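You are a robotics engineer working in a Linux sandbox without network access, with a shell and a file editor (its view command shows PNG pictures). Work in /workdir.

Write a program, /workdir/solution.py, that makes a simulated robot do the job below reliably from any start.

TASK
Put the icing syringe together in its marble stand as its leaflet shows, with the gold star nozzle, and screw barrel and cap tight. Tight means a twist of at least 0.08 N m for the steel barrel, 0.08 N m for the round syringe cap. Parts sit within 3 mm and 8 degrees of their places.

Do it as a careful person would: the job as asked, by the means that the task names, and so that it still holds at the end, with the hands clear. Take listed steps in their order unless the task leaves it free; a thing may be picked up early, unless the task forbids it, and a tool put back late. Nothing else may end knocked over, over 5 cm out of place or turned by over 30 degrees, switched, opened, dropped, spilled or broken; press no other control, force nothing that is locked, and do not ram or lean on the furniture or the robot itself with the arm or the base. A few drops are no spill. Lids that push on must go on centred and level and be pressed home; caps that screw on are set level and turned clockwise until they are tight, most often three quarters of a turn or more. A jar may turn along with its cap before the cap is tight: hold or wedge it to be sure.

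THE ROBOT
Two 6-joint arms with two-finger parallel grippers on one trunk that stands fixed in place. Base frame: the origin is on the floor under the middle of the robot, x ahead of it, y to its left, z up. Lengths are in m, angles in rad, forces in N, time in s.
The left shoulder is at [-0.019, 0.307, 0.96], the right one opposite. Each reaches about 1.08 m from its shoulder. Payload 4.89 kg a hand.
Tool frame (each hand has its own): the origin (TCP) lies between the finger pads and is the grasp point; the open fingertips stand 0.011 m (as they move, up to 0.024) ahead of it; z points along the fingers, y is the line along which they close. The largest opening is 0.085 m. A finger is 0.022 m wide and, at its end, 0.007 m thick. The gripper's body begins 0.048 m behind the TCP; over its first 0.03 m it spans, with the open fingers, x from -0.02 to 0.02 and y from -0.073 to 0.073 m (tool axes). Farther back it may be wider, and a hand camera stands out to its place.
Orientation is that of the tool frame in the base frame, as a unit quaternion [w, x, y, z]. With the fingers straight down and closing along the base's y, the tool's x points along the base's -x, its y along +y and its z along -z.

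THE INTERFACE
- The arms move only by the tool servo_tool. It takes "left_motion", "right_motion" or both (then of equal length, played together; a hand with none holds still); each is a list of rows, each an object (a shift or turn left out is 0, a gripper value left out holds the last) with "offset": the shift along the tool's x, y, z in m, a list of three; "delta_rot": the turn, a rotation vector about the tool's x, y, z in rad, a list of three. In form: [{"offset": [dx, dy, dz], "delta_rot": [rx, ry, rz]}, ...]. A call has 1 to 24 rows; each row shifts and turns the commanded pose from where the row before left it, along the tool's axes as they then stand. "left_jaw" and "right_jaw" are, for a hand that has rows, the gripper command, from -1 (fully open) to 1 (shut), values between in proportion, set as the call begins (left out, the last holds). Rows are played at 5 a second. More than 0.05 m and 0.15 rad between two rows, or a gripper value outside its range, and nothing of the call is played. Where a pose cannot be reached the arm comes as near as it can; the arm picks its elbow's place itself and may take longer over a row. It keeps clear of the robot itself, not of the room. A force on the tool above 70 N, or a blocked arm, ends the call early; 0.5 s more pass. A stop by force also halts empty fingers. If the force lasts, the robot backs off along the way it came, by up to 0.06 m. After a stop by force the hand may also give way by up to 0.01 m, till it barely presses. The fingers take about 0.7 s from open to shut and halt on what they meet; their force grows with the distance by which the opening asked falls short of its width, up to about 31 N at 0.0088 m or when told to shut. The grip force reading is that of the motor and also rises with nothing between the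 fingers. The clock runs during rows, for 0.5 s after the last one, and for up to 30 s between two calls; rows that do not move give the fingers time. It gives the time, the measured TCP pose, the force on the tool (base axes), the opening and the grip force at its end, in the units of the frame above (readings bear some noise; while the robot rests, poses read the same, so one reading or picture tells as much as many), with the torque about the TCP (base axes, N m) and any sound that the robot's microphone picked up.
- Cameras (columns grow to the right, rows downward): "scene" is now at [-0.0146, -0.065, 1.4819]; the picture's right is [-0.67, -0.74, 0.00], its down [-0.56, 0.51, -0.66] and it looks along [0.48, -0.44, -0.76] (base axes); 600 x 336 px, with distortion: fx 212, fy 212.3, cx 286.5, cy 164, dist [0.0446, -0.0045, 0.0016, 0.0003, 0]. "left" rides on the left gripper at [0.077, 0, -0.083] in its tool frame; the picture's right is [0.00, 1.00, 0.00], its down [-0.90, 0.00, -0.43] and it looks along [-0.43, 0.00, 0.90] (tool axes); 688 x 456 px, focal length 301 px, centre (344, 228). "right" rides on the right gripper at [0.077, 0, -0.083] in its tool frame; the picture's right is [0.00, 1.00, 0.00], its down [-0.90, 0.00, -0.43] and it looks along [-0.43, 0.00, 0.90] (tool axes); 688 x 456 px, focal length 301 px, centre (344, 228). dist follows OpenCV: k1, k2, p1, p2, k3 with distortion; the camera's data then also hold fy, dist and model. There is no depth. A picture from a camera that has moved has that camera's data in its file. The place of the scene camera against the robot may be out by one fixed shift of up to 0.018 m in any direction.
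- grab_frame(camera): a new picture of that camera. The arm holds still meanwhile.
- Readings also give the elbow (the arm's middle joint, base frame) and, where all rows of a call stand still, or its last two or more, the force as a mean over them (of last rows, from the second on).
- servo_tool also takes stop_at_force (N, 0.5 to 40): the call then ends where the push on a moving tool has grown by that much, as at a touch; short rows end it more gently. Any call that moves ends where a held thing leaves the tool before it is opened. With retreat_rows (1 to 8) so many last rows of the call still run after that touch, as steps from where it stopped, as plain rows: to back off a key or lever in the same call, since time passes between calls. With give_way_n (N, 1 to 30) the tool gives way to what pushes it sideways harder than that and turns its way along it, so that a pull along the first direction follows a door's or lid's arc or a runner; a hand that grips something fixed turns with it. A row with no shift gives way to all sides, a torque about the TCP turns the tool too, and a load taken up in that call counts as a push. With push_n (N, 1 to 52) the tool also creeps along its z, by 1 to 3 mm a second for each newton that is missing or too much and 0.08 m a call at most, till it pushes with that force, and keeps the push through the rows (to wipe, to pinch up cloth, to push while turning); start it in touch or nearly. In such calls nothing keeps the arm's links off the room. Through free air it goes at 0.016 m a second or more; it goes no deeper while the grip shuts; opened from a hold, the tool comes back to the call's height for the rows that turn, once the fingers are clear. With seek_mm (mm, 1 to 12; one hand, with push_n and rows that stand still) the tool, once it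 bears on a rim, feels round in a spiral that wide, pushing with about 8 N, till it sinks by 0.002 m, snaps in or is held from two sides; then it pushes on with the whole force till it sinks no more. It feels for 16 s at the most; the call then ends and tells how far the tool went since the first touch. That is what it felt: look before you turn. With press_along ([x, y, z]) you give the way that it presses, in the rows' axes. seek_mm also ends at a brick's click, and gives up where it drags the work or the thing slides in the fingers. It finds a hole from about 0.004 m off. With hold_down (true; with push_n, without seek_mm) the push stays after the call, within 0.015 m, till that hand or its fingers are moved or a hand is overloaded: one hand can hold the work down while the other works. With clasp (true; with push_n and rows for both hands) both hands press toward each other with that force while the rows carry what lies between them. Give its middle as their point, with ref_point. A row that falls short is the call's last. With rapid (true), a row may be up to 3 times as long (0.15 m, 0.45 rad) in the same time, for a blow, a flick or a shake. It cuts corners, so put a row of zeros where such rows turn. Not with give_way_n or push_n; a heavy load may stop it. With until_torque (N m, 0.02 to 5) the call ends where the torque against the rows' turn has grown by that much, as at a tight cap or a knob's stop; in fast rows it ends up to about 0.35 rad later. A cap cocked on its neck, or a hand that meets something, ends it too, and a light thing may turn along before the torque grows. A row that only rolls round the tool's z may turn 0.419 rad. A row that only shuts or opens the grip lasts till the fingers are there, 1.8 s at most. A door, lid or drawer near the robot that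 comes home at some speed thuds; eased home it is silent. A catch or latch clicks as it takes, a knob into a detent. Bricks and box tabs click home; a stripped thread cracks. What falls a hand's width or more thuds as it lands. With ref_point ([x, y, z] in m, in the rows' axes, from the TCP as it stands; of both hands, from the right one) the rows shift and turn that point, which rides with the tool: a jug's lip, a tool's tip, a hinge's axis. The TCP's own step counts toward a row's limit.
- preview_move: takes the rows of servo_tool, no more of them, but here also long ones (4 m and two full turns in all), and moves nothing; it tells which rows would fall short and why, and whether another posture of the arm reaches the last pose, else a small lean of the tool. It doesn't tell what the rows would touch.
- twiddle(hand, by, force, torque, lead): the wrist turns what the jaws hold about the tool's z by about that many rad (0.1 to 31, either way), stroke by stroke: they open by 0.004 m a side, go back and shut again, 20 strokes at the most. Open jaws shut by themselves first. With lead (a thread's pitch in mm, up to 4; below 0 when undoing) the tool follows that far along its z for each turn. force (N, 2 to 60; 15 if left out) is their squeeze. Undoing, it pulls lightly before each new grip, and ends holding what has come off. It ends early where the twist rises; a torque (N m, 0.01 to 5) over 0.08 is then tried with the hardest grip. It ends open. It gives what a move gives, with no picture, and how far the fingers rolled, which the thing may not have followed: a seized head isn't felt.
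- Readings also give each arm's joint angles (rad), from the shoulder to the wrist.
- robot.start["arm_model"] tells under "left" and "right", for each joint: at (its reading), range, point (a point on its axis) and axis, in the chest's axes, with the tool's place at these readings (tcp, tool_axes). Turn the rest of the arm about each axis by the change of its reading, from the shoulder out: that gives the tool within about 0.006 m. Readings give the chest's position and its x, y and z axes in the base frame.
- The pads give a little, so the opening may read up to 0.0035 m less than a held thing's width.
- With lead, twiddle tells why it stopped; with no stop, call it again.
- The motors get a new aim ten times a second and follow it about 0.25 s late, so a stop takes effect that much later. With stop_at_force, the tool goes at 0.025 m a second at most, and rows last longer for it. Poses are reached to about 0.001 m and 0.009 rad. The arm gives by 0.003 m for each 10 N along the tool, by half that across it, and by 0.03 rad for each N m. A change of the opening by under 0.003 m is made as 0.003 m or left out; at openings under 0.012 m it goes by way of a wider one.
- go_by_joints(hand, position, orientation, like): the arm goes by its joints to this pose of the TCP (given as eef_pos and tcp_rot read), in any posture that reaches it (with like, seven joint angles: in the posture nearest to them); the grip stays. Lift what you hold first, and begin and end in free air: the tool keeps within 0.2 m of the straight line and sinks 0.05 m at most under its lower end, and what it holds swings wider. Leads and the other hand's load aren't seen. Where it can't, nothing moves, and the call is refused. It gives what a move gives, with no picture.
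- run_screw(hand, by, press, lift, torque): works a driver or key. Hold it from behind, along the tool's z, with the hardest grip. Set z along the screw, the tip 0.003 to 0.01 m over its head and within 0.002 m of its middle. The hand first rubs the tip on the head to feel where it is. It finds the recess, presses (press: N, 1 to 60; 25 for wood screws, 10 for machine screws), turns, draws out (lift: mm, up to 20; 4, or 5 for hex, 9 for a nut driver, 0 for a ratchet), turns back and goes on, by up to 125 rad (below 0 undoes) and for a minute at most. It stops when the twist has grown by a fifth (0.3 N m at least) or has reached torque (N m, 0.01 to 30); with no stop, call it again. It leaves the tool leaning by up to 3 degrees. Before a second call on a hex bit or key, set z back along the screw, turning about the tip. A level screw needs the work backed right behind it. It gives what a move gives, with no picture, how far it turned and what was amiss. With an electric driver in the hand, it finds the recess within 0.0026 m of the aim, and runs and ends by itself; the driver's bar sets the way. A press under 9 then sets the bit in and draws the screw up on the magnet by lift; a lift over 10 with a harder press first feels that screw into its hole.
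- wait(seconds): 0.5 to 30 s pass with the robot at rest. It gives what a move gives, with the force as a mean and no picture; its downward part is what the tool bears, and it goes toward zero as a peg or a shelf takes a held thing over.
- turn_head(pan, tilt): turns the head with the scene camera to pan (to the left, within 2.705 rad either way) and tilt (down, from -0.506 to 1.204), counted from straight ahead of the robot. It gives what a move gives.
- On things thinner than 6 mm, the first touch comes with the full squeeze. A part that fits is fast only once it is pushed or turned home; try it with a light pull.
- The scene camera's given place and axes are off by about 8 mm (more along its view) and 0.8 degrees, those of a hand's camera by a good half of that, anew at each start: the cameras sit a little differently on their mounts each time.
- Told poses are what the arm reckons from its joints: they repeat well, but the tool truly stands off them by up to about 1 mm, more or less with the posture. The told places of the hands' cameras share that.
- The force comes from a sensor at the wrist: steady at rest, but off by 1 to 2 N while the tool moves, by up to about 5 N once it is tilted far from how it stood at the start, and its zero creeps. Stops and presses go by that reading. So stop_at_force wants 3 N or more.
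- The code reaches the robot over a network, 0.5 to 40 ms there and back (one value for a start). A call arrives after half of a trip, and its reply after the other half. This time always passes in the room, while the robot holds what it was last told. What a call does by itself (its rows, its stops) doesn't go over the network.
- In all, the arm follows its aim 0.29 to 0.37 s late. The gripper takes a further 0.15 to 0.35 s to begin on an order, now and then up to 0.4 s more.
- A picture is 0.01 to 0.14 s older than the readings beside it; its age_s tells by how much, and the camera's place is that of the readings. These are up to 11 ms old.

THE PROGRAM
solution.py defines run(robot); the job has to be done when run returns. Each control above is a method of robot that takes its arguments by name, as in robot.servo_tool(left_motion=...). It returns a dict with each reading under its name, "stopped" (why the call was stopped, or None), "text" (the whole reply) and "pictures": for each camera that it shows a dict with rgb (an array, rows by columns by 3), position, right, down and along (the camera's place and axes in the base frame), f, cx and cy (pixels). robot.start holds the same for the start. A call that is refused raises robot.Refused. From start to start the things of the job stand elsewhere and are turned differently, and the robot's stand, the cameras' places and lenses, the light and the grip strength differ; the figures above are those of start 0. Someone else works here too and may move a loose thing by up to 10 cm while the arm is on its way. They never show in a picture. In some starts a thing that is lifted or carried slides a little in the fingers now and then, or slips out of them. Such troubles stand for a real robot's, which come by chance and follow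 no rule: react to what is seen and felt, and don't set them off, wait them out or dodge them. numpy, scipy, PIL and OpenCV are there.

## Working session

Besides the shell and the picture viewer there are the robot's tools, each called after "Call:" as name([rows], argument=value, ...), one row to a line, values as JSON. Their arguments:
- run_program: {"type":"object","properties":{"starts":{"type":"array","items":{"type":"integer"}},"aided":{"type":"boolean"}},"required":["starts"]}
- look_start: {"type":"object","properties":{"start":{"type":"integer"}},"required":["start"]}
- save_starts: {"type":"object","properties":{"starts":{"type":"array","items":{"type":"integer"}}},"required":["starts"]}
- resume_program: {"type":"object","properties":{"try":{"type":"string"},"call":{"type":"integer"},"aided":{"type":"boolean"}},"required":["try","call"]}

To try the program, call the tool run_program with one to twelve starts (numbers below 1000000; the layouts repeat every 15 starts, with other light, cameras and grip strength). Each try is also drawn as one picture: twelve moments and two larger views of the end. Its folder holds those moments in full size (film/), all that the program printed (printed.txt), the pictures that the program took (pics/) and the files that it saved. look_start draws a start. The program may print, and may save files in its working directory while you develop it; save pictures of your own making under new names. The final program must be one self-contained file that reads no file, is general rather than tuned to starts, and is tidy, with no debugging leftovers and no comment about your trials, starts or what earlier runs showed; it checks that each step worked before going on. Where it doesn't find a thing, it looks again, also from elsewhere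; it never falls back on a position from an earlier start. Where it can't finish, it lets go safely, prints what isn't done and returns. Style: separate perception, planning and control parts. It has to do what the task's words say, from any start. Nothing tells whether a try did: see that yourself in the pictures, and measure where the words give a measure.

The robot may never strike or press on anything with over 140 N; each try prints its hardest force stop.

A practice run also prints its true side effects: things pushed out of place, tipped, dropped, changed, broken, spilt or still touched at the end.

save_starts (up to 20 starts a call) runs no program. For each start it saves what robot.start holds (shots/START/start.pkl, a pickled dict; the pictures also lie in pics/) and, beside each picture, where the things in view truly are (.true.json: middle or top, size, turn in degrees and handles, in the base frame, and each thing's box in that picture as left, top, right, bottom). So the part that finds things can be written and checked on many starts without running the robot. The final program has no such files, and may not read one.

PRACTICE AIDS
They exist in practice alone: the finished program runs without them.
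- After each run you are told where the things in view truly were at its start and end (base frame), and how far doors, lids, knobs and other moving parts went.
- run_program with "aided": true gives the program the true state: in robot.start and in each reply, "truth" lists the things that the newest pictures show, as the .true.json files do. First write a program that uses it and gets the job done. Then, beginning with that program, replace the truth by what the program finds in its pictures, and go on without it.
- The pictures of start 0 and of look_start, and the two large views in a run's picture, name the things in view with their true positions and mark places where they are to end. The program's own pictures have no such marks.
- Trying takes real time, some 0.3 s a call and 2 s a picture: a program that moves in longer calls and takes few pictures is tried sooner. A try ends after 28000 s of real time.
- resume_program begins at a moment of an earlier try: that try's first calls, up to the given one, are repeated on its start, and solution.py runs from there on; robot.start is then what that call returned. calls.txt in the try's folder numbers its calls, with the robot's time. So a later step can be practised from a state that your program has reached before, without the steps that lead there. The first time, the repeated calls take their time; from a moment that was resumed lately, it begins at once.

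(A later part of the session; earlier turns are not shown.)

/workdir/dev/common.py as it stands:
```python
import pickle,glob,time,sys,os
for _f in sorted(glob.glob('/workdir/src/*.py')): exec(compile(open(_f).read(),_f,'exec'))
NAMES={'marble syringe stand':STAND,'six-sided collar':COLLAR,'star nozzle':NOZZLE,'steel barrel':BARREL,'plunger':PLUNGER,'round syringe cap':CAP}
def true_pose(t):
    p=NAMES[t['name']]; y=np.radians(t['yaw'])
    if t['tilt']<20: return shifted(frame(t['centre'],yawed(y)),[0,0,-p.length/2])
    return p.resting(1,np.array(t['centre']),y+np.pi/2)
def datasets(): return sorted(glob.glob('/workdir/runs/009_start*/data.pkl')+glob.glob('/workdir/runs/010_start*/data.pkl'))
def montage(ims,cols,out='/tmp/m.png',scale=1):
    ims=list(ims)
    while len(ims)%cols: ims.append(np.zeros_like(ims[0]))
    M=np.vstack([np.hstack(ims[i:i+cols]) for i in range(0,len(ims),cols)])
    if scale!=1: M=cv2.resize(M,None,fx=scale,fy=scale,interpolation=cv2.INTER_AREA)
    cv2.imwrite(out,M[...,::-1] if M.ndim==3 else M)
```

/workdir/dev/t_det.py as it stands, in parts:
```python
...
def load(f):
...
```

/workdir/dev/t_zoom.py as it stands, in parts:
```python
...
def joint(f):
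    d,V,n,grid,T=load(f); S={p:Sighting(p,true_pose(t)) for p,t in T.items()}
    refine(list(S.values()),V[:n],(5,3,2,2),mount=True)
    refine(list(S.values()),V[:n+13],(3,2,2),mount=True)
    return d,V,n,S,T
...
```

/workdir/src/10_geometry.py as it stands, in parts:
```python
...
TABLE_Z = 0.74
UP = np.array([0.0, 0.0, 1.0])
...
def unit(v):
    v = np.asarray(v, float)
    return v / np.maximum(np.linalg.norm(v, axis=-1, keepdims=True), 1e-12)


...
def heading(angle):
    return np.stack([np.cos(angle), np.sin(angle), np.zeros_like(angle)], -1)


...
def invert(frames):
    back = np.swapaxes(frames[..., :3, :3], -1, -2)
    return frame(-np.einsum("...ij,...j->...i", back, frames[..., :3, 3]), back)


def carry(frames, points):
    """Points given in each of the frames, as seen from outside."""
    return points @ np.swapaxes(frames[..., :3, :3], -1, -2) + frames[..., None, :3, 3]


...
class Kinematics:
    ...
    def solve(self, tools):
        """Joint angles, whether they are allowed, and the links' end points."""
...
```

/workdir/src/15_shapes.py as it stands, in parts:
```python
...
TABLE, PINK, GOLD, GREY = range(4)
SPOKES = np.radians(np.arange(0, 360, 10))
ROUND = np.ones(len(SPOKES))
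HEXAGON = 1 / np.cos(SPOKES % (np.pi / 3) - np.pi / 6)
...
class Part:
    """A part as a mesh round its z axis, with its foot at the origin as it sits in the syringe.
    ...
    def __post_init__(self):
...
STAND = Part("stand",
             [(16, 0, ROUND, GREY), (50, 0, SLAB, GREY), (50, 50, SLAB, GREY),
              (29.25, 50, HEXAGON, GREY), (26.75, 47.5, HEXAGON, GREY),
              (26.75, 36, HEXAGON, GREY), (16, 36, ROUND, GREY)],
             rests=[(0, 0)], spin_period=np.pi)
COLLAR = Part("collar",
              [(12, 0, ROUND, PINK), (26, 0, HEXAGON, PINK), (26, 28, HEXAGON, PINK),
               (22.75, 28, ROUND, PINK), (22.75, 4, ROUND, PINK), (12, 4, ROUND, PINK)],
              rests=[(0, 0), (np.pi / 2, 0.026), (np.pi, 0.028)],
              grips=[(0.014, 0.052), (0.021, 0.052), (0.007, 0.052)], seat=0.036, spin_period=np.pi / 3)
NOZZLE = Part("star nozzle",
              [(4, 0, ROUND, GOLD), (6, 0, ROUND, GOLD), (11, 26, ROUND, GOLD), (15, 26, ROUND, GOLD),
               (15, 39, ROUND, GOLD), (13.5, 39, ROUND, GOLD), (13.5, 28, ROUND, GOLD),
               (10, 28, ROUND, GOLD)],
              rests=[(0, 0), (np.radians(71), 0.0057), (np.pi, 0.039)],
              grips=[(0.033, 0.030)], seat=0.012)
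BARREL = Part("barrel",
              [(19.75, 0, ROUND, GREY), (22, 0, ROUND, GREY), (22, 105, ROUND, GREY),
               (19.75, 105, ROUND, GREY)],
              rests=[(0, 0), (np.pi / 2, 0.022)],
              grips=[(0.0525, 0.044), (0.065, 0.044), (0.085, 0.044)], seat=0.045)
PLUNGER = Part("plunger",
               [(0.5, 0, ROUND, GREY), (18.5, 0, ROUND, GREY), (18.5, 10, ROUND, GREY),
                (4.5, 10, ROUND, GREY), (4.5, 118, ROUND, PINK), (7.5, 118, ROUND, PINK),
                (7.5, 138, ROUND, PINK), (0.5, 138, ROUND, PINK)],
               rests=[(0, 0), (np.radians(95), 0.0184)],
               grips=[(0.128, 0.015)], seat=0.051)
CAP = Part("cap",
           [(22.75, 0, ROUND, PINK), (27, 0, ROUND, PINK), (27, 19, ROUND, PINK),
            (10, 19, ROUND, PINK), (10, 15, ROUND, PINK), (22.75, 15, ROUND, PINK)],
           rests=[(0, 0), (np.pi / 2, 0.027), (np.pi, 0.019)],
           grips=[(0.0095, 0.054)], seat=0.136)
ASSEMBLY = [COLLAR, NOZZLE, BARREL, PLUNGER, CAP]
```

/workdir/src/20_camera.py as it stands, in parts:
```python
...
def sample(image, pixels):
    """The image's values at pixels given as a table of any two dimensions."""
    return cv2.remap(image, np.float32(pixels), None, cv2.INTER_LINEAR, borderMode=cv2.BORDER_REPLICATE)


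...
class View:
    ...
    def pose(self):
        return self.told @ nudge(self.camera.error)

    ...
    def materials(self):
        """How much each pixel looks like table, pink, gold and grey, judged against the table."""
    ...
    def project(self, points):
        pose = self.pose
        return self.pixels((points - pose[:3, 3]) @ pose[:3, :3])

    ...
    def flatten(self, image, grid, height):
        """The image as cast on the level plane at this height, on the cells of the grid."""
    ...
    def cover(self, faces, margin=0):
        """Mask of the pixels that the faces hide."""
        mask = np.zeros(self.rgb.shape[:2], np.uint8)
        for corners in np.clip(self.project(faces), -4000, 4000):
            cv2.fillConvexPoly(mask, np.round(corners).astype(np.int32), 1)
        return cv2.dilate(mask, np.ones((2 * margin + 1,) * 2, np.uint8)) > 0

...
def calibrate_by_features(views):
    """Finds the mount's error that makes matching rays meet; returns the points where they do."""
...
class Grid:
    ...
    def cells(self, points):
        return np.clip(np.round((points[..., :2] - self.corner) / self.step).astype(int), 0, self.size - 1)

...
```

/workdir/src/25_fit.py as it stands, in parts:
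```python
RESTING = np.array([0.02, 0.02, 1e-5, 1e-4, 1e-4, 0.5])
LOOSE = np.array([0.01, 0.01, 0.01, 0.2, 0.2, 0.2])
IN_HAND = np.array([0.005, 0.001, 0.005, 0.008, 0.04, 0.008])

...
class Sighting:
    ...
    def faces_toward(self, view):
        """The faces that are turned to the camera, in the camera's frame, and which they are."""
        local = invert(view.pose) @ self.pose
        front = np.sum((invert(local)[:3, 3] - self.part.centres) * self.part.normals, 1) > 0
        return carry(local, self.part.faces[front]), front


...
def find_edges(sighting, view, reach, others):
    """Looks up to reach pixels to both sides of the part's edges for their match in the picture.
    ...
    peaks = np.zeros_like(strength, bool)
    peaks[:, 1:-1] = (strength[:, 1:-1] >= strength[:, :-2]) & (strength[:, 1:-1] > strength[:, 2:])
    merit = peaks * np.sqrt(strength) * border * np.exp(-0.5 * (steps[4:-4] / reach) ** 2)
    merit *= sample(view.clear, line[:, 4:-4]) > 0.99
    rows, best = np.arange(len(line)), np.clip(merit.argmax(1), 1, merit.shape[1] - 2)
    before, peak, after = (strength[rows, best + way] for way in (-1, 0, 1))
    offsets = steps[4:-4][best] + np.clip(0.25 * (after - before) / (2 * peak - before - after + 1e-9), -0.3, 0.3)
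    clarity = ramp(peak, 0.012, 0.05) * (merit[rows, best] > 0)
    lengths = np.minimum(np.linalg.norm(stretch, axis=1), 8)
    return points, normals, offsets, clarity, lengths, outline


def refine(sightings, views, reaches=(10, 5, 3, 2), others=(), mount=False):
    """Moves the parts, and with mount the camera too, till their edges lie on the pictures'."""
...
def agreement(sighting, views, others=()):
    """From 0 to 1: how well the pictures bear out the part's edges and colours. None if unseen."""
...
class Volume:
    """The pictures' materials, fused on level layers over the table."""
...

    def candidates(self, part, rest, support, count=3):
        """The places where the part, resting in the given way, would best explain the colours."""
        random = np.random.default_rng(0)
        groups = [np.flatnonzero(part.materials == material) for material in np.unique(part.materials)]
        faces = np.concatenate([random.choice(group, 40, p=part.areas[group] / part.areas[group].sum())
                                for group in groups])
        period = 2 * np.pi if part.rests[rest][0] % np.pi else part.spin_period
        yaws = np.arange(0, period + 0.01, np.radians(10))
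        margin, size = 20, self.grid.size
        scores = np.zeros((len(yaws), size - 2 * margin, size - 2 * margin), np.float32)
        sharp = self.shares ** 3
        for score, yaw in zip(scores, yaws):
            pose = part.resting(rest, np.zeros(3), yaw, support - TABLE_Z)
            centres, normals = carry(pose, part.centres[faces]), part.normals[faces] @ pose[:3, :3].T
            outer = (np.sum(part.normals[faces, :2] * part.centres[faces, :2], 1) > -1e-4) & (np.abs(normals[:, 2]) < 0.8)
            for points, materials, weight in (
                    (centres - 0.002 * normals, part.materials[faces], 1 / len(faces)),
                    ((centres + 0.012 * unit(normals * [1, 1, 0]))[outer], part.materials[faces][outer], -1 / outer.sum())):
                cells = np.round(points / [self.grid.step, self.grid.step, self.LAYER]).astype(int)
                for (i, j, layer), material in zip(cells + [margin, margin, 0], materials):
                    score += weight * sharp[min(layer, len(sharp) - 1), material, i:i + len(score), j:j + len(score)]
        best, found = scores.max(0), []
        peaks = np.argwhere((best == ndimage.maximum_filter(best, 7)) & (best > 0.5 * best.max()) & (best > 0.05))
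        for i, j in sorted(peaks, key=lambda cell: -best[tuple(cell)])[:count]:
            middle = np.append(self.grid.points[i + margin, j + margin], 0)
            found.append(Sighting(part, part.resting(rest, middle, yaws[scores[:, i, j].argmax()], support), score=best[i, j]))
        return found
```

View /tmp/m.png

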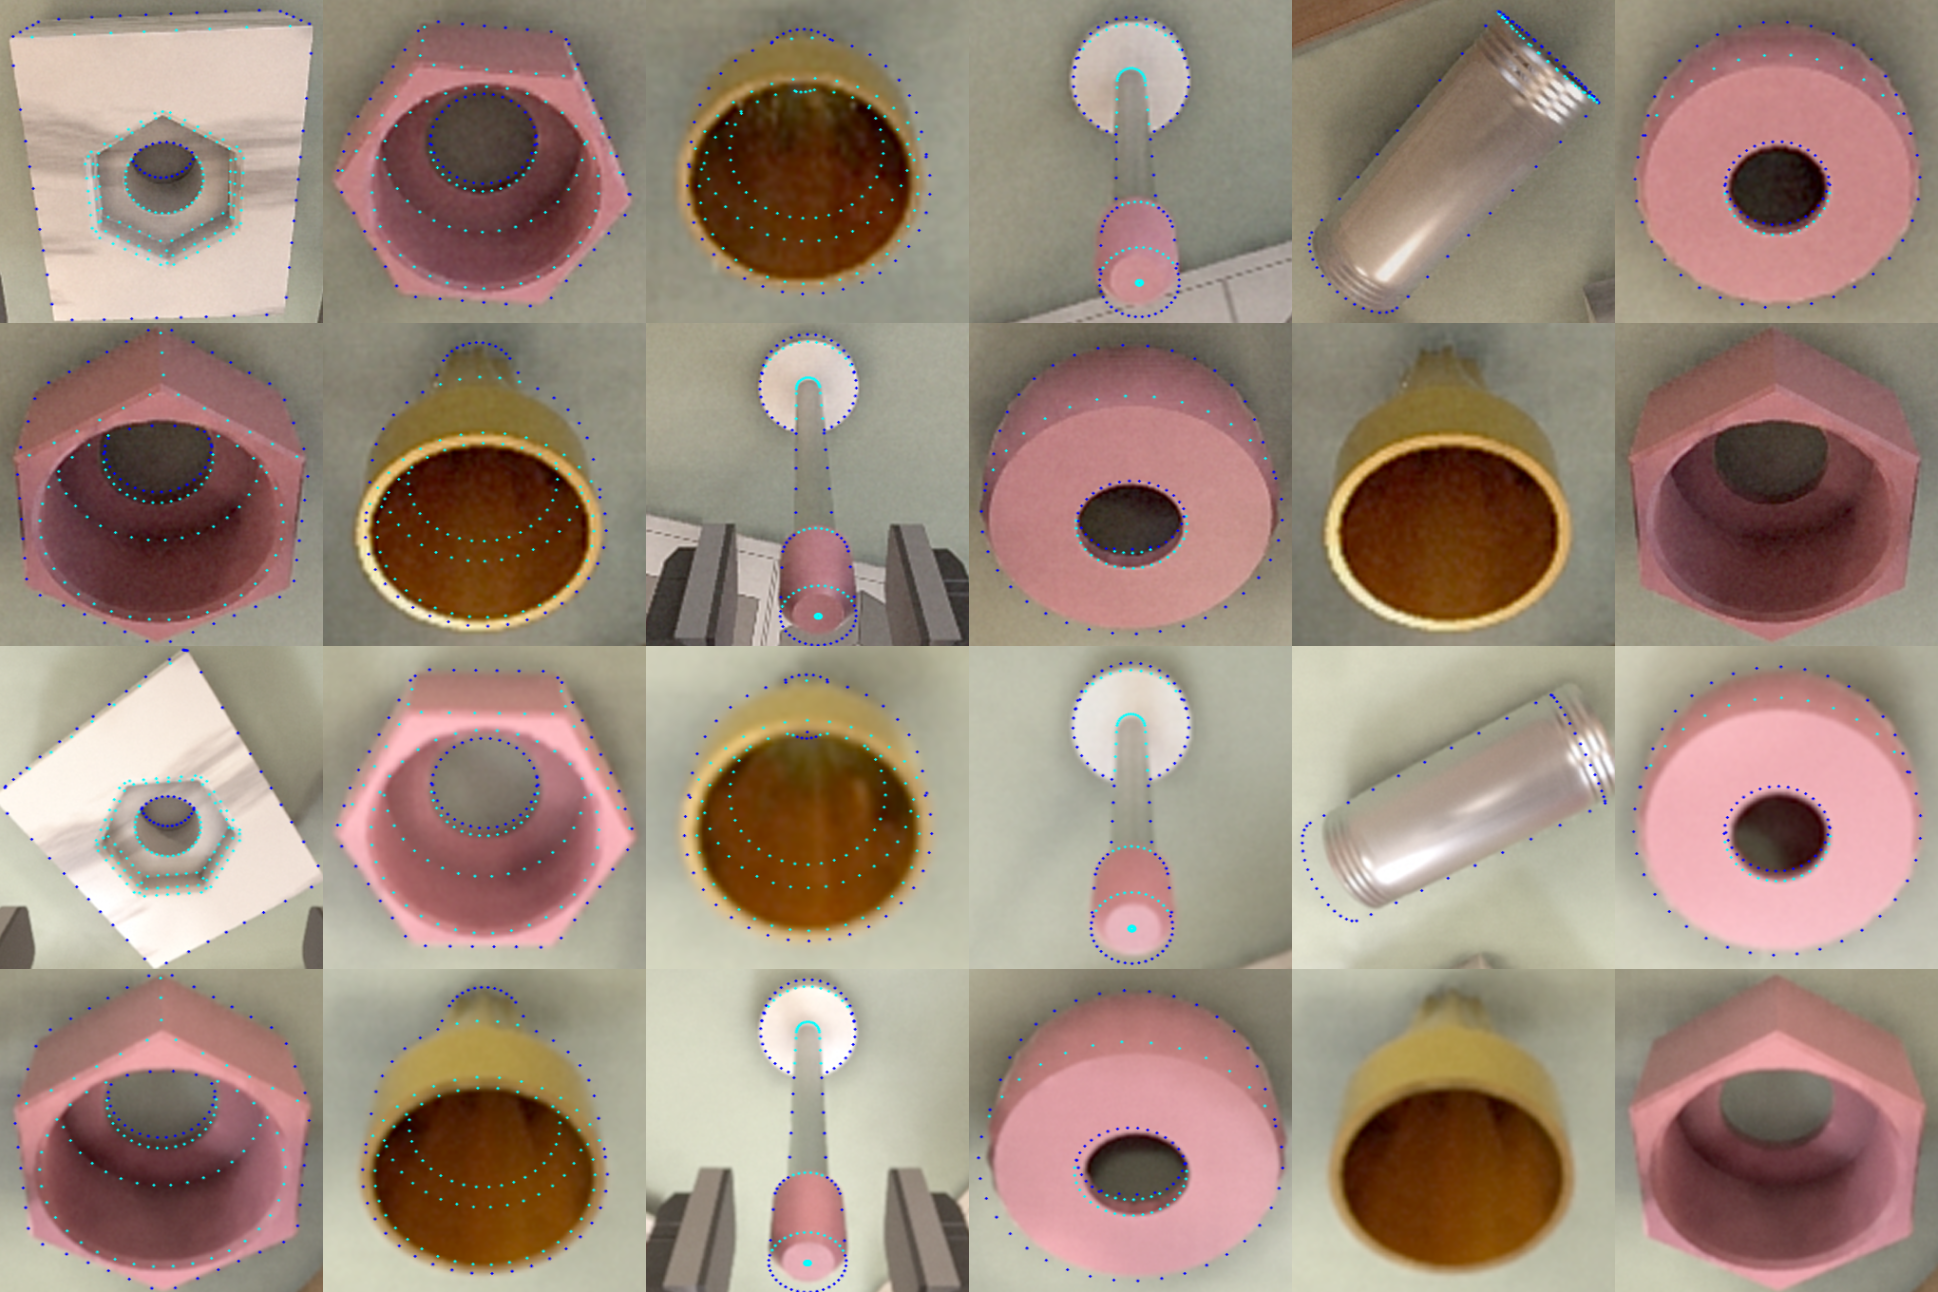

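```bash
cd /workdir && python3 - <<'E'
import pickle,numpy as np,glob
for f in sorted(glob.glob('runs/010_start*/data.pkl')):
    d=pickle.load(open(f,'rb')); last={}
    for l in d['log']:
        for t in l['truth']:
            n=t['name']
            if 'straw' in n: continue
            if n in last and n not in l['tag'] and np.linalg.norm(np.array(t['centre'])-last[n][0])>0.004: print(f[14:16],n,last[n],'->',t['centre'],t['yaw'],t['tilt'],l['time'],l['tag'],l['tool'][:3,3].round(2))
            elif n in last and l['tag']==n and np.linalg.norm(np.array(t['centre'])-last[n][0])>0.004: print(f[14:16],'*',n,last[n],'->',t['centre'],t['yaw'],t['tilt'],l['time'],l['tag'],l['tool'][:3,3].round(2))
            last[n]=(t['centre'],t['yaw'],l['time'],l['tag'])
E
python3 - <<'E'
import re
s=open('/workdir/src/15_shapes.py').read()
a=s.index('COLLAR = Part'); b=s.index('ASSEMBLY =')
s=s[:a]+'''COLLAR = Part("collar",
              [(12, 0, ROUND, PINK), (26, 0, HEXAGON, PINK), (26, 28, HEXAGON, PINK),
               (23.5, 28, ROUND, PINK), (22.5, 26.5, ROUND, PINK), (22.5, 4, ROUND, PINK),
               (12, 4, ROUND, PINK)],
              rests=[(0, 0), (np.pi / 2, 0.026), (np.pi, 0.028)],
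              grips=[(0.014, 0.052), (0.021, 0.052), (0.007, 0.052)], seat=0.036, spin_period=np.pi / 3)
NOZZLE = Part("star nozzle",
              [(4, 0, ROUND, GOLD), (5.5, 0, ROUND, GOLD), (11, 26, ROUND, GOLD), (14.5, 26, ROUND, GOLD),
               (14.7, 39, ROUND, GOLD), (13.2, 39, ROUND, GOLD)],
              rests=[(0, 0), (np.radians(71), 0.0057), (np.pi, 0.039)],
              grips=[(0.033, 0.030)], seat=0.012)
BARREL = Part("barrel",
              [(19.75, 0, ROUND, GREY), (21.5, 0, ROUND, GREY), (22, 12, ROUND, GREY),
               (22, 93, ROUND, GREY), (21.5, 105, ROUND, GREY), (19.75, 105, ROUND, GREY)],
              rests=[(0, 0), (np.pi / 2, 0.022)],
              grips=[(0.0525, 0.044), (0.065, 0.044), (0.085, 0.044)], seat=0.045)
PLUNGER = Part("plunger",
               [(0.5, 0, ROUND, GREY), (18.5, 0, ROUND, GREY), (18.5, 9, ROUND, GREY),
                (4.5, 9, ROUND, GREY), (4.5, 118, ROUND, PINK), (7.5, 118, ROUND, PINK),
                (7.5, 135, ROUND, PINK), (5, 138, ROUND, PINK), (0.5, 138, ROUND, PINK)],
               rests=[(0, 0), (np.radians(95), 0.0184)],
               grips=[(0.128, 0.015)], seat=0.051)
CAP = Part("cap",
           [(22.75, 0, ROUND, PINK), (26.3, 0, ROUND, PINK), (26.3, 16, ROUND, PINK),
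            (25, 19, ROUND, PINK), (9.3, 19, ROUND, PINK), (9.3, 15, ROUND, PINK),
            (22.75, 15, ROUND, PINK)],
           rests=[(0, 0), (np.pi / 2, 0.027), (np.pi, 0.019)],
           grips=[(0.0095, 0.054)], seat=0.136)
'''+s[b:]
open('/workdir/src/15_shapes.py','w').write(s)
s=open('/workdir/src/25_fit.py').read()
s=s.replace("np.linalg.norm(stretch, axis=1), 8)","np.linalg.norm(stretch, axis=1), 16)")
open('/workdir/src/25_fit.py','w').write(s)
E
cat > dev/t_dims.py <<'E'
import sys; sys.argv=sys.argv[:1]
exec(open('dev/t_zoom.py').read())
D=[]
for k in (2,3,4,5,7,8,10,11,13):
    d,V,n,S,T=joint(datasets()[k]); idx=list(range(0,n,2))+list(range(n,n+13))
    own={p:[V[i] for i,l in enumerate(d['log']) if l['tag']==T[p]['name'] or l['tag'] in('pre '+T[p]['name'],)] for p in S}
    own[BARREL]+= [V[i] for i in range(n,n+13)]
    D.append(([V[i] for i in idx],S,own)); del d,V
for it in range(4):
    for p in [STAND]+ASSEMBLY:
        prof=np.array([q[:2] for q in p.profile],float); J=[];R=[];W=[]
        for V,S,own in D:
            s=S[p]
            for v in own[p]:
                e=find_edges(s,v,2,())
                if e is None: continue
                pts,nor,off,cl,ln,ol=e; L=invert(v.pose)@s.pose; q=carry(invert(L),pts)*1000
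                pull=np.c_[nor,-(nor*pts[:,:2]).sum(1)/pts[:,2]]*v.focal/pts[:,2:]/1000@L[:3,:3]
                ang=np.arctan2(q[:,1],q[:,0]); rad=np.hypot(q[:,0],q[:,1])
                F=np.array([np.interp(ang,SPOKES,o[2],period=2*np.pi) for o in p.profile]).T
                A=np.stack([F*prof[:,0],np.broadcast_to(prof[:,1],F.shape)],-1); B=np.roll(A,-1,1); X=np.c_[rad,q[:,2]][:,None]
                t=np.clip(((X-A)*(B-A)).sum(-1)/((B-A)**2).sum(-1),0,1); k=np.linalg.norm(A+t[...,None]*(B-A)-X,axis=-1).argmin(1); r=np.arange(len(k)); t=t[r,k]
                j=np.zeros((len(k),len(prof),2)); g=np.c_[(pull*heading(ang)).sum(1)*F[r,k],pull[:,2]]
                j[r,k]+=g*(1-t)[:,None]; j[r,(k+1)%len(prof)]+=g*t[:,None]
                J.append(j.reshape(len(k),-1)); R.append(off); W.append(cl*ln/(1+(off/.8)**2))
        J,R,W=map(np.concatenate,(J,R,W)); reg=np.full(prof.shape,200.); reg[(prof[:,1]==0)|(prof[:,1]==prof[:,1].max()),1]=1e9
        dx=np.linalg.solve((J.T*W)@J+np.diag(reg.ravel()),(J.T*W)@R).reshape(-1,2)*1.3
        p.profile=[(a+x,b+y,c,m) for (a,b,c,m),(x,y) in zip(p.profile,dx)]; p.__post_init__()
        if it==3: print(p.name,'rms %.2f'%np.sqrt((W*R**2).sum()/W.sum()),[(round(float(a),1),round(float(b),1)) for a,b,_,_ in p.profile],np.abs(dx).max().round(2))
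    if it<3:
        for V,S,own in D: refine(list(S.values()),V,(2,2),mount=True)
E
time python3 dev/t_dims.py
```

```text
24 * round syringe cap ([0.575, -0.088, 0.749], -111.0, 67.5, 'plunger') -> [0.57, -0.099, 0.75] -112.0 0 70.2 round syringe cap [ 0.58 -0.09  0.83]
24 * round syringe cap ([0.57, -0.099, 0.75], -112.0, 70.2, 'round syringe cap') -> [0.543, -0.156, 0.749] -117.0 0 73.8 round syringe cap [ 0.57 -0.09  0.83]
27 * steel barrel ([0.469, -0.497, 0.762], 109.0, 55.6, 'star nozzle') -> [0.46, -0.478, 0.762] 19.0 90 59.1 steel barrel [ 0.47 -0.5   0.85]
27 * steel barrel ([0.46, -0.478, 0.762], 19.0, 59.1, 'steel barrel') -> [0.429, -0.418, 0.762] 19.0 90 62.3 steel barrel [ 0.47 -0.5   0.85]
stand rms 0.43 [(16.7, 0.2), (50.0, 0.8), (49.9, 49.6), (29.1, 50.0), (26.8, 47.5), (26.7, 35.3), (15.8, 35.7)] 0.25
collar rms 0.43 [(12.8, 0.0), (26.0, 1.0), (25.9, 27.4), (23.3, 28.0), (22.4, 26.0), (22.7, 3.7), (12.5, 3.6)] 0.25
star nozzle rms 0.67 [(4.0, 0.0), (5.3, 0.1), (11.0, 26.0), (14.4, 26.2), (13.8, 39.0), (13.4, 38.7)] 0.43
barrel rms 0.45 [(19.0, -0.2), (20.9, 0.1), (22.1, 11.5), (22.1, 93.9), (20.6, 105.0), (20.0, 105.0)] 0.32
plunger rms 0.40 [(0.5, 0.0), (17.9, 0.0), (19.0, 10.5), (4.4, 9.3), (5.0, 118.0), (7.9, 118.2), (7.9, 134.0), (5.2, 137.9), (0.5, 138.0)] 0.2
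cap rms 0.46 [(22.7, 0.0), (27.0, 0.6), (27.3, 16.0), (25.4, 19.0), (8.8, 18.6), (9.4, 15.3), (22.8, 15.0)] 0.2
real	0m26.249s
user	0m37.010s
sys	0m2.246s
```

```bash
cd /workdir && python3 - <<'E'
s=open('/workdir/src/15_shapes.py').read()
a=s.index('COLLAR = Part'); b=s.index('ASSEMBLY =')
s=s[:a]+'''COLLAR = Part("collar",
              [(12.5, 0, ROUND, PINK), (26, 0, HEXAGON, PINK), (26, 28, HEXAGON, PINK),
               (23.3, 28, ROUND, PINK), (22.5, 26, ROUND, PINK), (22.5, 4, ROUND, PINK),
               (12.5, 4, ROUND, PINK)],
              rests=[(0, 0), (np.pi / 2, 0.026), (np.pi, 0.028)],
              grips=[(0.014, 0.052), (0.021, 0.052), (0.007, 0.052)], seat=0.036, spin_period=np.pi / 3)
NOZZLE = Part("star nozzle",
              [(4, 0, ROUND, GOLD), (5.3, 0, ROUND, GOLD), (11, 26, ROUND, GOLD), (14.5, 26, ROUND, GOLD),
               (14.5, 39, ROUND, GOLD), (13.2, 39, ROUND, GOLD)],
              rests=[(0, 0), (np.radians(71), 0.005), (np.pi, 0.039)],
              grips=[(0.033, 0.030)], seat=0.012)
BARREL = Part("barrel",
              [(19.4, 0, ROUND, GREY), (20.9, 0, ROUND, GREY), (22, 11.5, ROUND, GREY),
               (22, 93.5, ROUND, GREY), (20.9, 105, ROUND, GREY), (19.4, 105, ROUND, GREY)],
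              rests=[(0, 0), (np.pi / 2, 0.022)],
              grips=[(0.0525, 0.044), (0.065, 0.044), (0.085, 0.044)], seat=0.045)
PLUNGER = Part("plunger",
               [(0.5, 0, ROUND, GREY), (18.3, 0, ROUND, GREY), (18.7, 10, ROUND, GREY),
                (4.5, 10, ROUND, GREY), (4.5, 118, ROUND, PINK), (7.8, 118, ROUND, PINK),
                (7.8, 134, ROUND, PINK), (5.2, 138, ROUND, PINK), (0.5, 138, ROUND, PINK)],
               rests=[(0, 0), (np.radians(95), 0.0184)],
               grips=[(0.128, 0.015)], seat=0.051)
CAP = Part("cap",
           [(22.7, 0, ROUND, PINK), (27, 0, ROUND, PINK), (27, 16, ROUND, PINK),
            (25.3, 19, ROUND, PINK), (9, 19, ROUND, PINK), (9.2, 15, ROUND, PINK),
            (22.7, 15, ROUND, PINK)],
           rests=[(0, 0), (np.pi / 2, 0.027), (np.pi, 0.019)],
           grips=[(0.0095, 0.054)], seat=0.136)
'''+s[b:]
open('/workdir/src/15_shapes.py','w').write(s)
E
cat > dev/t_ends.py <<'E'
import sys; sys.argv=sys.argv[:1]
exec(open('dev/t_zoom.py').read())
rows=[[],[],[],[]]
for k in (0,1,3,4,5,6,7,8,9,10,11,13):
    d,V,n,S,T=joint(datasets()[k]); s=S[BARREL]
    print(k,'err',{p.name[:3]:(np.round((q.middle-T[p]['centre'])*1000,1)[:2]).tolist() for p,q in S.items()},(V[0].camera.error[:3]*1000).round(1))
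    for e,(z,sg) in enumerate(((0,-1),(.105,1))):
        c=s.pose[:3,3]+z*s.pose[:3,2]; ax=sg*s.pose[:3,2]
        def q(v):
            w=v.pose[:3,3]-c; px=v.project(c[None]+np.array([[0,0,.02],[0,0,-.02],[.02,0,0],[-.02,0,0],[0,.02,0],[0,-.02,0]]))
            return (unit(w)@ax)/np.linalg.norm(w)*(sample(v.clear,px[None]).min()>.99)
        v=max(V,key=q); g=np.linspace(-.026,.026,310); a=unit(np.cross(ax,UP))
        P=c+g[None,:,None]*a-g[:,None,None]*UP
        im=cv2.remap(np.uint8(255*(v.rgb/255)**.65),np.float32(v.project(P)),None,cv2.INTER_CUBIC)
        for an in range(0,360,30):
            cv2.circle(im,(int(154.5+19/26*154.5*np.cos(np.radians(an))),int(154.5+19/26*154.5*np.sin(np.radians(an)))),1,(0,255,255),-1)
        cv2.putText(im,'%s %.1f'%('BT'[e],q(v)),(3,14),0,.5,(255,255,0),1); rows[e+2*(len(rows[e])>=6)].append(im)
montage(sum(rows,[]),6,scale=.9)
E
time python3 dev/t_ends.py
```

```text
0 err {'sta': [0.2, 0.5], 'col': [-0.2, 0.0], 'plu': [-0.2, 0.1], 'bar': [-1.1, -0.7], 'cap': [-0.9, 0.5]} [ 1.9  0.6 -6.1]
1 err {'sta': [-0.1, -0.3], 'col': [0.0, -0.9], 'plu': [0.4, -1.0], 'bar': [-0.0, -1.2], 'cap': [-0.2, -1.3]} [-7.  -0.7  1.3]
3 err {'sta': [0.5, 0.1], 'col': [-0.2, -0.4], 'plu': [0.4, -0.7], 'bar': [-0.5, -0.5], 'cap': [0.0, -1.5]} [ 2.4 -1.4 -3.5]
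4 err {'sta': [-0.2, 3.6], 'col': [-0.9, 2.0], 'plu': [-0.4, 2.4], 'bar': [-0.1, 2.2], 'cap': [-0.2, 2.1]} [ 2.6  0.4 -7.3]
5 err {'sta': [1.5, 1.9], 'col': [0.3, 1.4], 'plu': [0.6, 1.6], 'bar': [0.7, 1.4], 'cap': [1.3, 1.4]} [ -3.6  -2.1 -11. ]
6 err {'sta': [1.0, 1.4], 'col': [0.6, 0.5], 'plu': [0.5, -0.2], 'bar': [1.0, -0.1], 'cap': [-0.1, 1.0]} [-1.2  0.1  1.6]
7 err {'sta': [-0.9, 1.0], 'col': [-1.1, 0.7], 'plu': [-1.1, 0.9], 'bar': [-1.0, -0.1], 'cap': [-1.1, 0.7]} [ 1.1 -0.2  3.9]
8 err {'sta': [0.0, -1.9], 'col': [-0.7, -0.5], 'plu': [0.2, -0.6], 'bar': [-0.7, -1.1], 'cap': [-0.3, -1.7]} [-2.  -1.2  3.5]
9 err {'sta': [2.1, 0.4], 'col': [0.5, -0.1], 'plu': [1.0, 0.7], 'bar': [0.8, 0.3], 'cap': [0.3, 0.5]} [  1.4   1.4 -11.9]
10 err {'sta': [-0.3, 0.3], 'col': [-0.9, -0.6], 'plu': [-0.7, 0.0], 'bar': [-0.3, -0.9], 'cap': [0.6, -0.3]} [ 2.4 -3.  -3. ]
11 err {'sta': [-0.7, -0.6], 'col': [0.3, -0.1], 'plu': [0.1, 0.0], 'bar': [0.3, -0.3], 'cap': [0.2, -0.3]} [1.9 1.5 3. ]
13 err {'sta': [0.9, 1.2], 'col': [0.5, 0.8], 'plu': [0.4, 0.3], 'bar': [-0.1, 0.8], 'cap': [0.4, 0.3]} [ 2.1 -3.8 -4.2]
real	0m17.295s
user	0m25.595s
sys	0m0.807s
```

View /tmp/m.png

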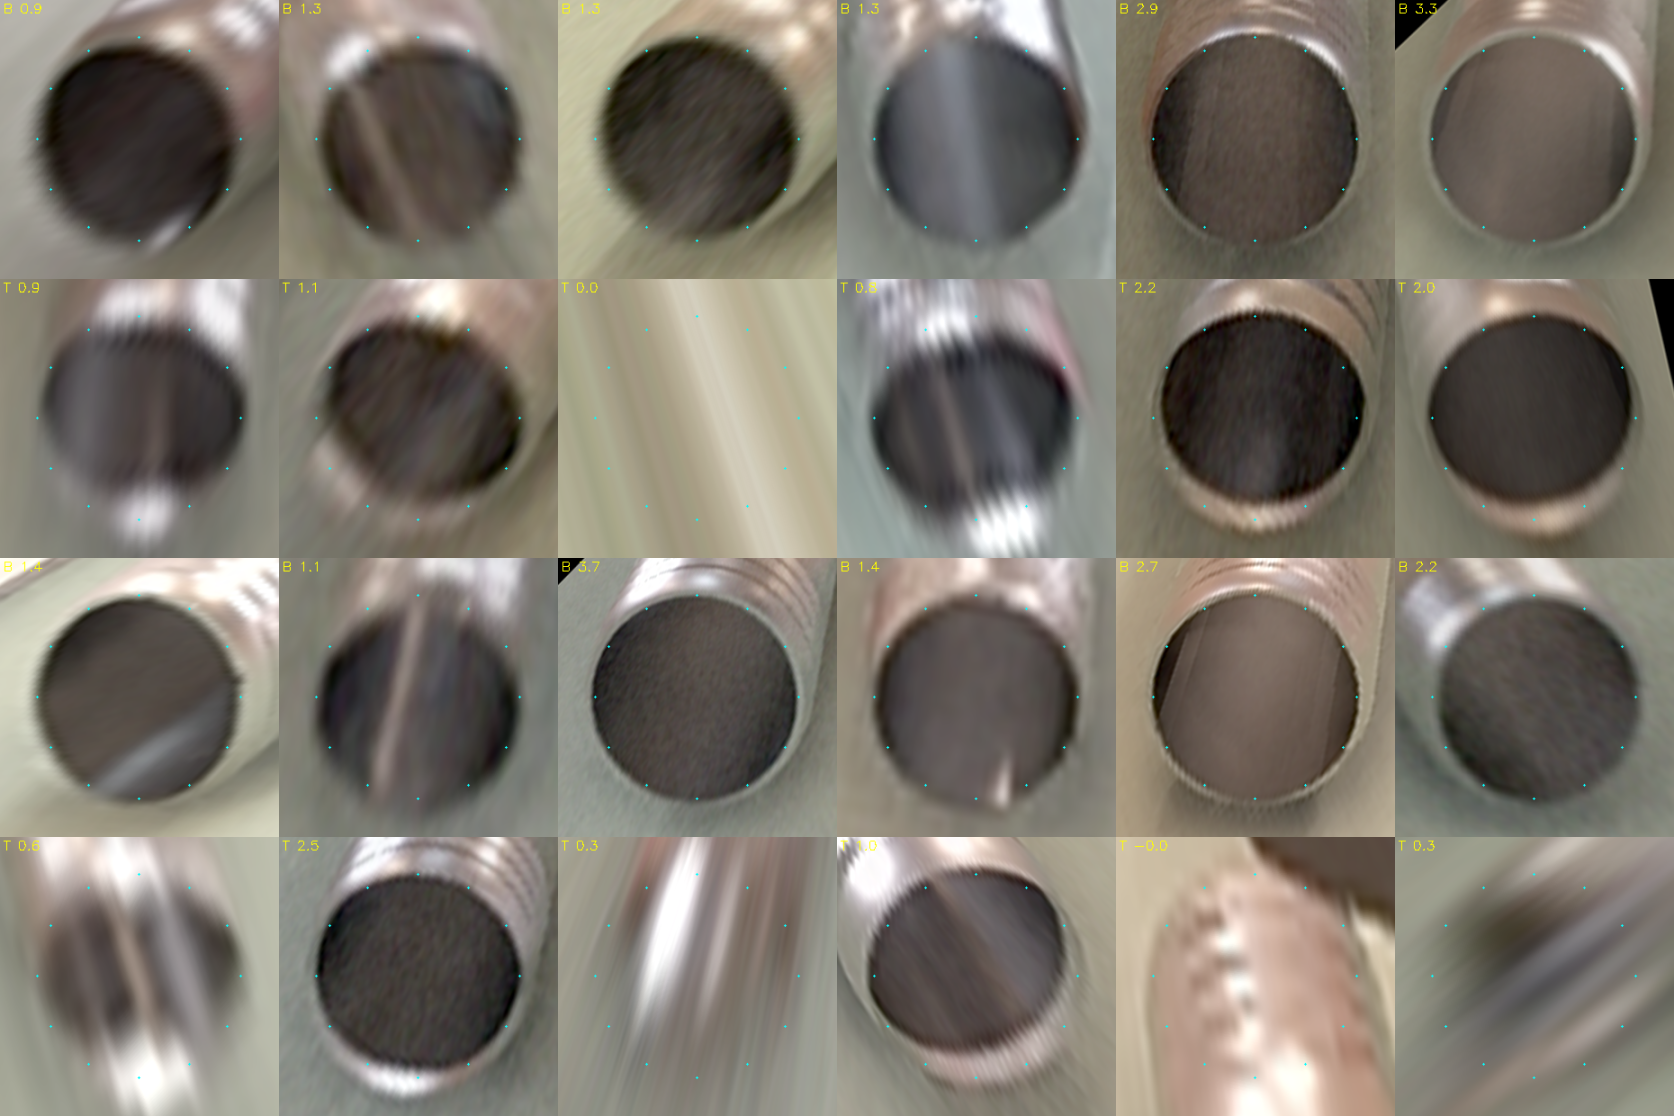

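```bash
cd /workdir && cat > src/28_scene.py <<'E'


def table_area(volume):
    """The cells where bare table was seen, and those within the table's outline."""
    bare = ndimage.binary_opening(volume.shares[0, TABLE] * volume.counts[0] > 0.7, iterations=2)
    labels, count = ndimage.label(bare)
    sizes = np.bincount(labels.ravel())[1:]
    bare = np.isin(labels, 1 + np.flatnonzero(sizes > 0.1 * sizes.max(initial=0)))
    outline = np.zeros(bare.shape, np.uint8)
    if count:
        cv2.fillConvexPoly(outline, cv2.convexHull(cv2.findNonZero(np.uint8(bare))), 1)
    return bare, outline > 0


def detect(part, volume, others=(), support=TABLE_Z, spread=RESTING):
    """The sighting of the part that the pictures bear out best, or None."""
    within, found = table_area(volume)[1], []
    for rest in range(len(part.rests)):
        for sighting in volume.candidates(part, rest, support, within):
            sighting.spread, fill = spread, sighting.score
            refine([sighting], volume.views, others=others)
            taken = any(np.linalg.norm(other.middle - sighting.middle) < 0.02 for other in others)
            if not taken and fill > 0.12:
                sighting.score = agreement(sighting, volume.views, others) or 0.0
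                found.append(sighting)
    return max(found, key=lambda sighting: sighting.score, default=None)


def clutter_heights(volume, sightings, points):
    """How high other things than the parts may stand in each cell.

    A place is taken as filled unless some picture shows the table through it. Pictures can't
    bound large things in that way, so those are cut down to the triangulated points on them.
    """
    grid, votes = volume.grid, []
    for view in volume.views:
        faces = [carry(view.pose, sighting.faces_toward(view)[0]) for sighting in sightings]
        usable = view.clear * ~view.cover(np.concatenate([np.zeros((0, 4, 3)), *faces]), 3)
        votes.append(np.stack([view.materials[..., TABLE] * usable, usable], -1))
    heights, filled = np.zeros((grid.size,) * 2), True
    for height in np.arange(0.006, 0.3, 0.008):
        table, total = np.moveaxis(sum(view.flatten(vote, grid, TABLE_Z + height)
                                       for view, vote in zip(volume.views, votes)), -1, 0)
        filled = filled & (table < 0.7) & (total > (1.5 if height < 0.1 else -1))
        heights[filled] = height + 0.004
    heights = ndimage.grey_closing(ndimage.grey_opening(heights, 3), 3)
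    bound = 0.1 * table_area(volume)[1]
    points = points[(points[:, 2] > TABLE_Z + 0.05) & (points[:, 2] < TABLE_Z + 0.3)]
    neighbours = np.sum(np.linalg.norm(points[:, None] - points, axis=-1) < 0.03, 1)
    for point in points[neighbours > 3]:
        distance = np.linalg.norm(grid.points - point[:2], axis=-1)
        bound = np.maximum(bound, point[2] - TABLE_Z + 0.03 - 1.3 * distance)
    return TABLE_Z + np.minimum(heights, bound)


def mouth_chamfer(pose, end, view):
    """How deep a chamfer this end (0 or 1) of the barrel shows, and how telling the view is.

    Seen at a slant, a chamfer shortens the dark opening on its far side.
    """
    centre, outward = pose[:3, 3] + end * BARREL.length * pose[:3, 2], (2 * end - 1) * pose[:3, 2]
    sight = view.pose[:3, 3] - centre
    facing = unit(sight) @ outward
    near = unit(sight - outward * (sight @ outward))
    side = np.cross(outward, near)
    radii, sweep = np.arange(0.010, 0.026, 0.00025), np.linspace(-0.003, 0.003, 7)[:, None, None]
    extents = []
    for way, across in ((near, side), (-near, side), (side, near), (-side, near)):
        pixels = view.project(centre + radii[:, None] * way + sweep * across)
        if not 0.25 < facing < 0.85 or sample(view.clear, pixels).min() < 0.99:
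            return 0.0, 0.0
        rise = ndimage.gaussian_filter1d(sample(view.shades, pixels).mean((0, 2)), 2, order=1)
        extents.append(radii[rise.argmax()])
    slant = np.sqrt(1 - facing ** 2)
    return (sum(extents[2:]) - sum(extents[:2])) * facing / slant, slant / np.linalg.norm(sight)
E
python3 - <<'E'
s=open('/workdir/src/25_fit.py').read()
s=s.replace("def candidates(self, part, rest, support, count=3):","def candidates(self, part, rest, support, within, count=3):")
s=s.replace("best, found = scores.max(0), []","best, found = scores.max(0) * within[margin:-margin, margin:-margin], []")
s=s.replace("IN_HAND = np.array([0.005, 0.001, 0.005, 0.008, 0.04, 0.008])","IN_HAND = np.array([0.005, 0.001, 0.005, 0.003, 0.005, 0.003])")
open('/workdir/src/25_fit.py','w').write(s)
E
cat > dev/t_all.py <<'E'
__name__='x'
exec(open('dev/t_det.py').read())
ims=[]
for f in datasets():
    if '15' in f: continue
    d,V,n,grid,T=load(f); V[0].camera.error=np.zeros(6); pts=calibrate_by_features(V[:n]); t0=time.time()
    vol=Volume(V[:n],grid); S={}
    for p in [STAND,COLLAR,CAP,PLUNGER,BARREL,NOZZLE]:
        s=detect(p,vol,list(S.values()))
        if s: S[p]=s
    refine(list(S.values()),V[:n],(3,2,2),mount=True)
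    H=clutter_heights(vol,list(S.values()),pts)
    print(f[22:-9],'%.0fs'%(time.time()-t0),*['%s %.2f t%.0f e%.1f'%(p.name[-3:],agreement(s,V[:n]),np.degrees(s.tilt),1000*np.linalg.norm(s.middle-T[p]['centre'])) for p,s in S.items()],sep='|')
    tp=true_pose(T[BARREL]); b=S[BARREL].pose; fl=int(b[:3,2]@tp[:3,2]<0)
    print('      ends',*['BT'[e]+' '+' '.join('%.1f(%.0f)'%(c*1000,w) for c,w in [mouth_chamfer(b,e^fl,v) for v in V[:n+7]] if w) for e in(0,1)])
    im=cv2.applyColorMap(np.uint8(np.clip((H-TABLE_Z)/.28,0,1)**.6*255),cv2.COLORMAP_TURBO)[...,::-1].copy()
    for s in S.values():
        c=grid.cells(carry(s.pose,s.part.centres)); im[c[:,0],c[:,1]]=255
    ims.append(cv2.resize(im[::-1,::-1],(380,380),interpolation=cv2.INTER_NEAREST))
montage(ims,5)
E
time python3 dev/t_all.py
```

```text
t1|4s|and 0.84 t0 e0.5|lar 0.74 t180 e0.3|cap 0.93 t0 e1.2|ger 0.82 t0 e0.4|rel 0.71 t90 e1.4|zle 0.47 t0 e1.5
      ends B 0.5(2) -0.5(2) 0.9(2) T 2.8(3)
t3|4s|and 0.86 t0 e0.6|lar 0.75 t180 e1.3|cap 0.92 t0 e1.7|ger 0.79 t0 e0.8|rel 0.75 t90 e0.9|zle 0.46 t0 e1.5
      ends B 0.0(2) T 
t17|4s|and 0.85 t0 e0.8|lar 0.89 t0 e0.8|cap 0.91 t0 e1.7|ger 0.73 t0 e1.0|rel 0.69 t90 e0.8|zle 0.45 t0 e3.0
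      ends B 1.3(2) 2.9(2) -0.8(2) 3.6(2) 0.9(3) T 
t19|4s|and 0.89 t0 e2.6|lar 0.90 t0 e2.5|cap 0.88 t0 e2.5|ger 0.81 t0 e3.2|rel 0.73 t90 e1.9|zle 0.53 t0 e4.8
      ends B -3.7(2) T 2.6(2) 2.3(2)
t20|4s|and 0.85 t0 e2.4|lar 0.93 t0 e2.8|cap 0.94 t0 e2.4|ger 0.72 t0 e2.1|rel 0.76 t90 e2.1|zle 0.59 t0 e3.5
      ends B -1.2(2) 0.3(3) 0.4(3) -4.7(4) T 2.2(2)
t21|4s|and 0.88 t0 e0.4|lar 0.87 t0 e0.6|cap 0.89 t0 e0.9|ger 0.81 t0 e0.7|rel 0.71 t90 e1.0|zle 0.43 t0 e2.3
      ends B -0.5(2) 1.2(3) 0.3(5) T 2.8(2)
t22|5s|and 0.84 t0 e0.6|lar 0.89 t0 e1.9|cap 0.92 t0 e1.6|ger 0.75 t0 e1.0|rel 0.64 t90 e1.0|zle 0.54 t0 e2.1
      ends B -0.6(2) -1.3(2) 0.6(2) T 0.2(2)
t23|4s|and 0.89 t0 e1.0|lar 0.86 t0 e1.3|cap 0.89 t0 e1.7|ger 0.73 t0 e1.3|rel 0.69 t90 e1.4|zle 0.54 t0 e2.1
      ends B -4.3(2) T 2.3(2) 3.4(2) 0.9(4) 0.9(4)
t24|4s|and 0.84 t0 e0.9|lar 0.89 t0 e0.7|cap 0.91 t0 e0.8|ger 0.81 t0 e1.2|rel 0.66 t90 e0.9|zle 0.53 t0 e2.7
      ends B 1.2(2) -0.6(1) -2.5(1) 0.4(2) T 
t25|4s|and 0.90 t0 e0.9|lar 0.89 t0 e1.4|cap 0.96 t0 e0.9|ger 0.84 t0 e1.4|rel 0.63 t90 e0.9|zle 0.61 t0 e0.9
      ends B 1.0(2) 0.7(2) -1.9(2) T 
t26|4s|and 0.78 t0 e0.3|lar 0.92 t0 e0.9|cap 0.88 t0 e0.7|ger 0.55 t0 e0.9|rel 0.50 t90 e282.3|zle 0.60 t0 e1.1
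      ends B 1.9(2) 10.3(2) -0.6(2) 5.3(1) T 
t27|4s|and 0.83 t0 e1.1|lar 0.84 t0 e0.9|cap 0.92 t0 e1.6|ger 0.74 t0 e1.0|rel 0.69 t90 e1.4|zle 0.47 t0 e2.7
      ends B 0.3(2) -2.0(2) 1.0(2) -0.1(4) T 2.0(2) 0.9(5)
t29|4s|and 0.86 t0 e0.4|lar 0.87 t0 e0.6|cap 0.90 t0 e0.8|ger 0.77 t0 e0.3|rel 0.67 t90 e1.4|zle 0.40 t0 e2.3
      ends B -2.5(1) T 
real	1m5.819s
user	1m23.649s
sys	0m0.907s
```

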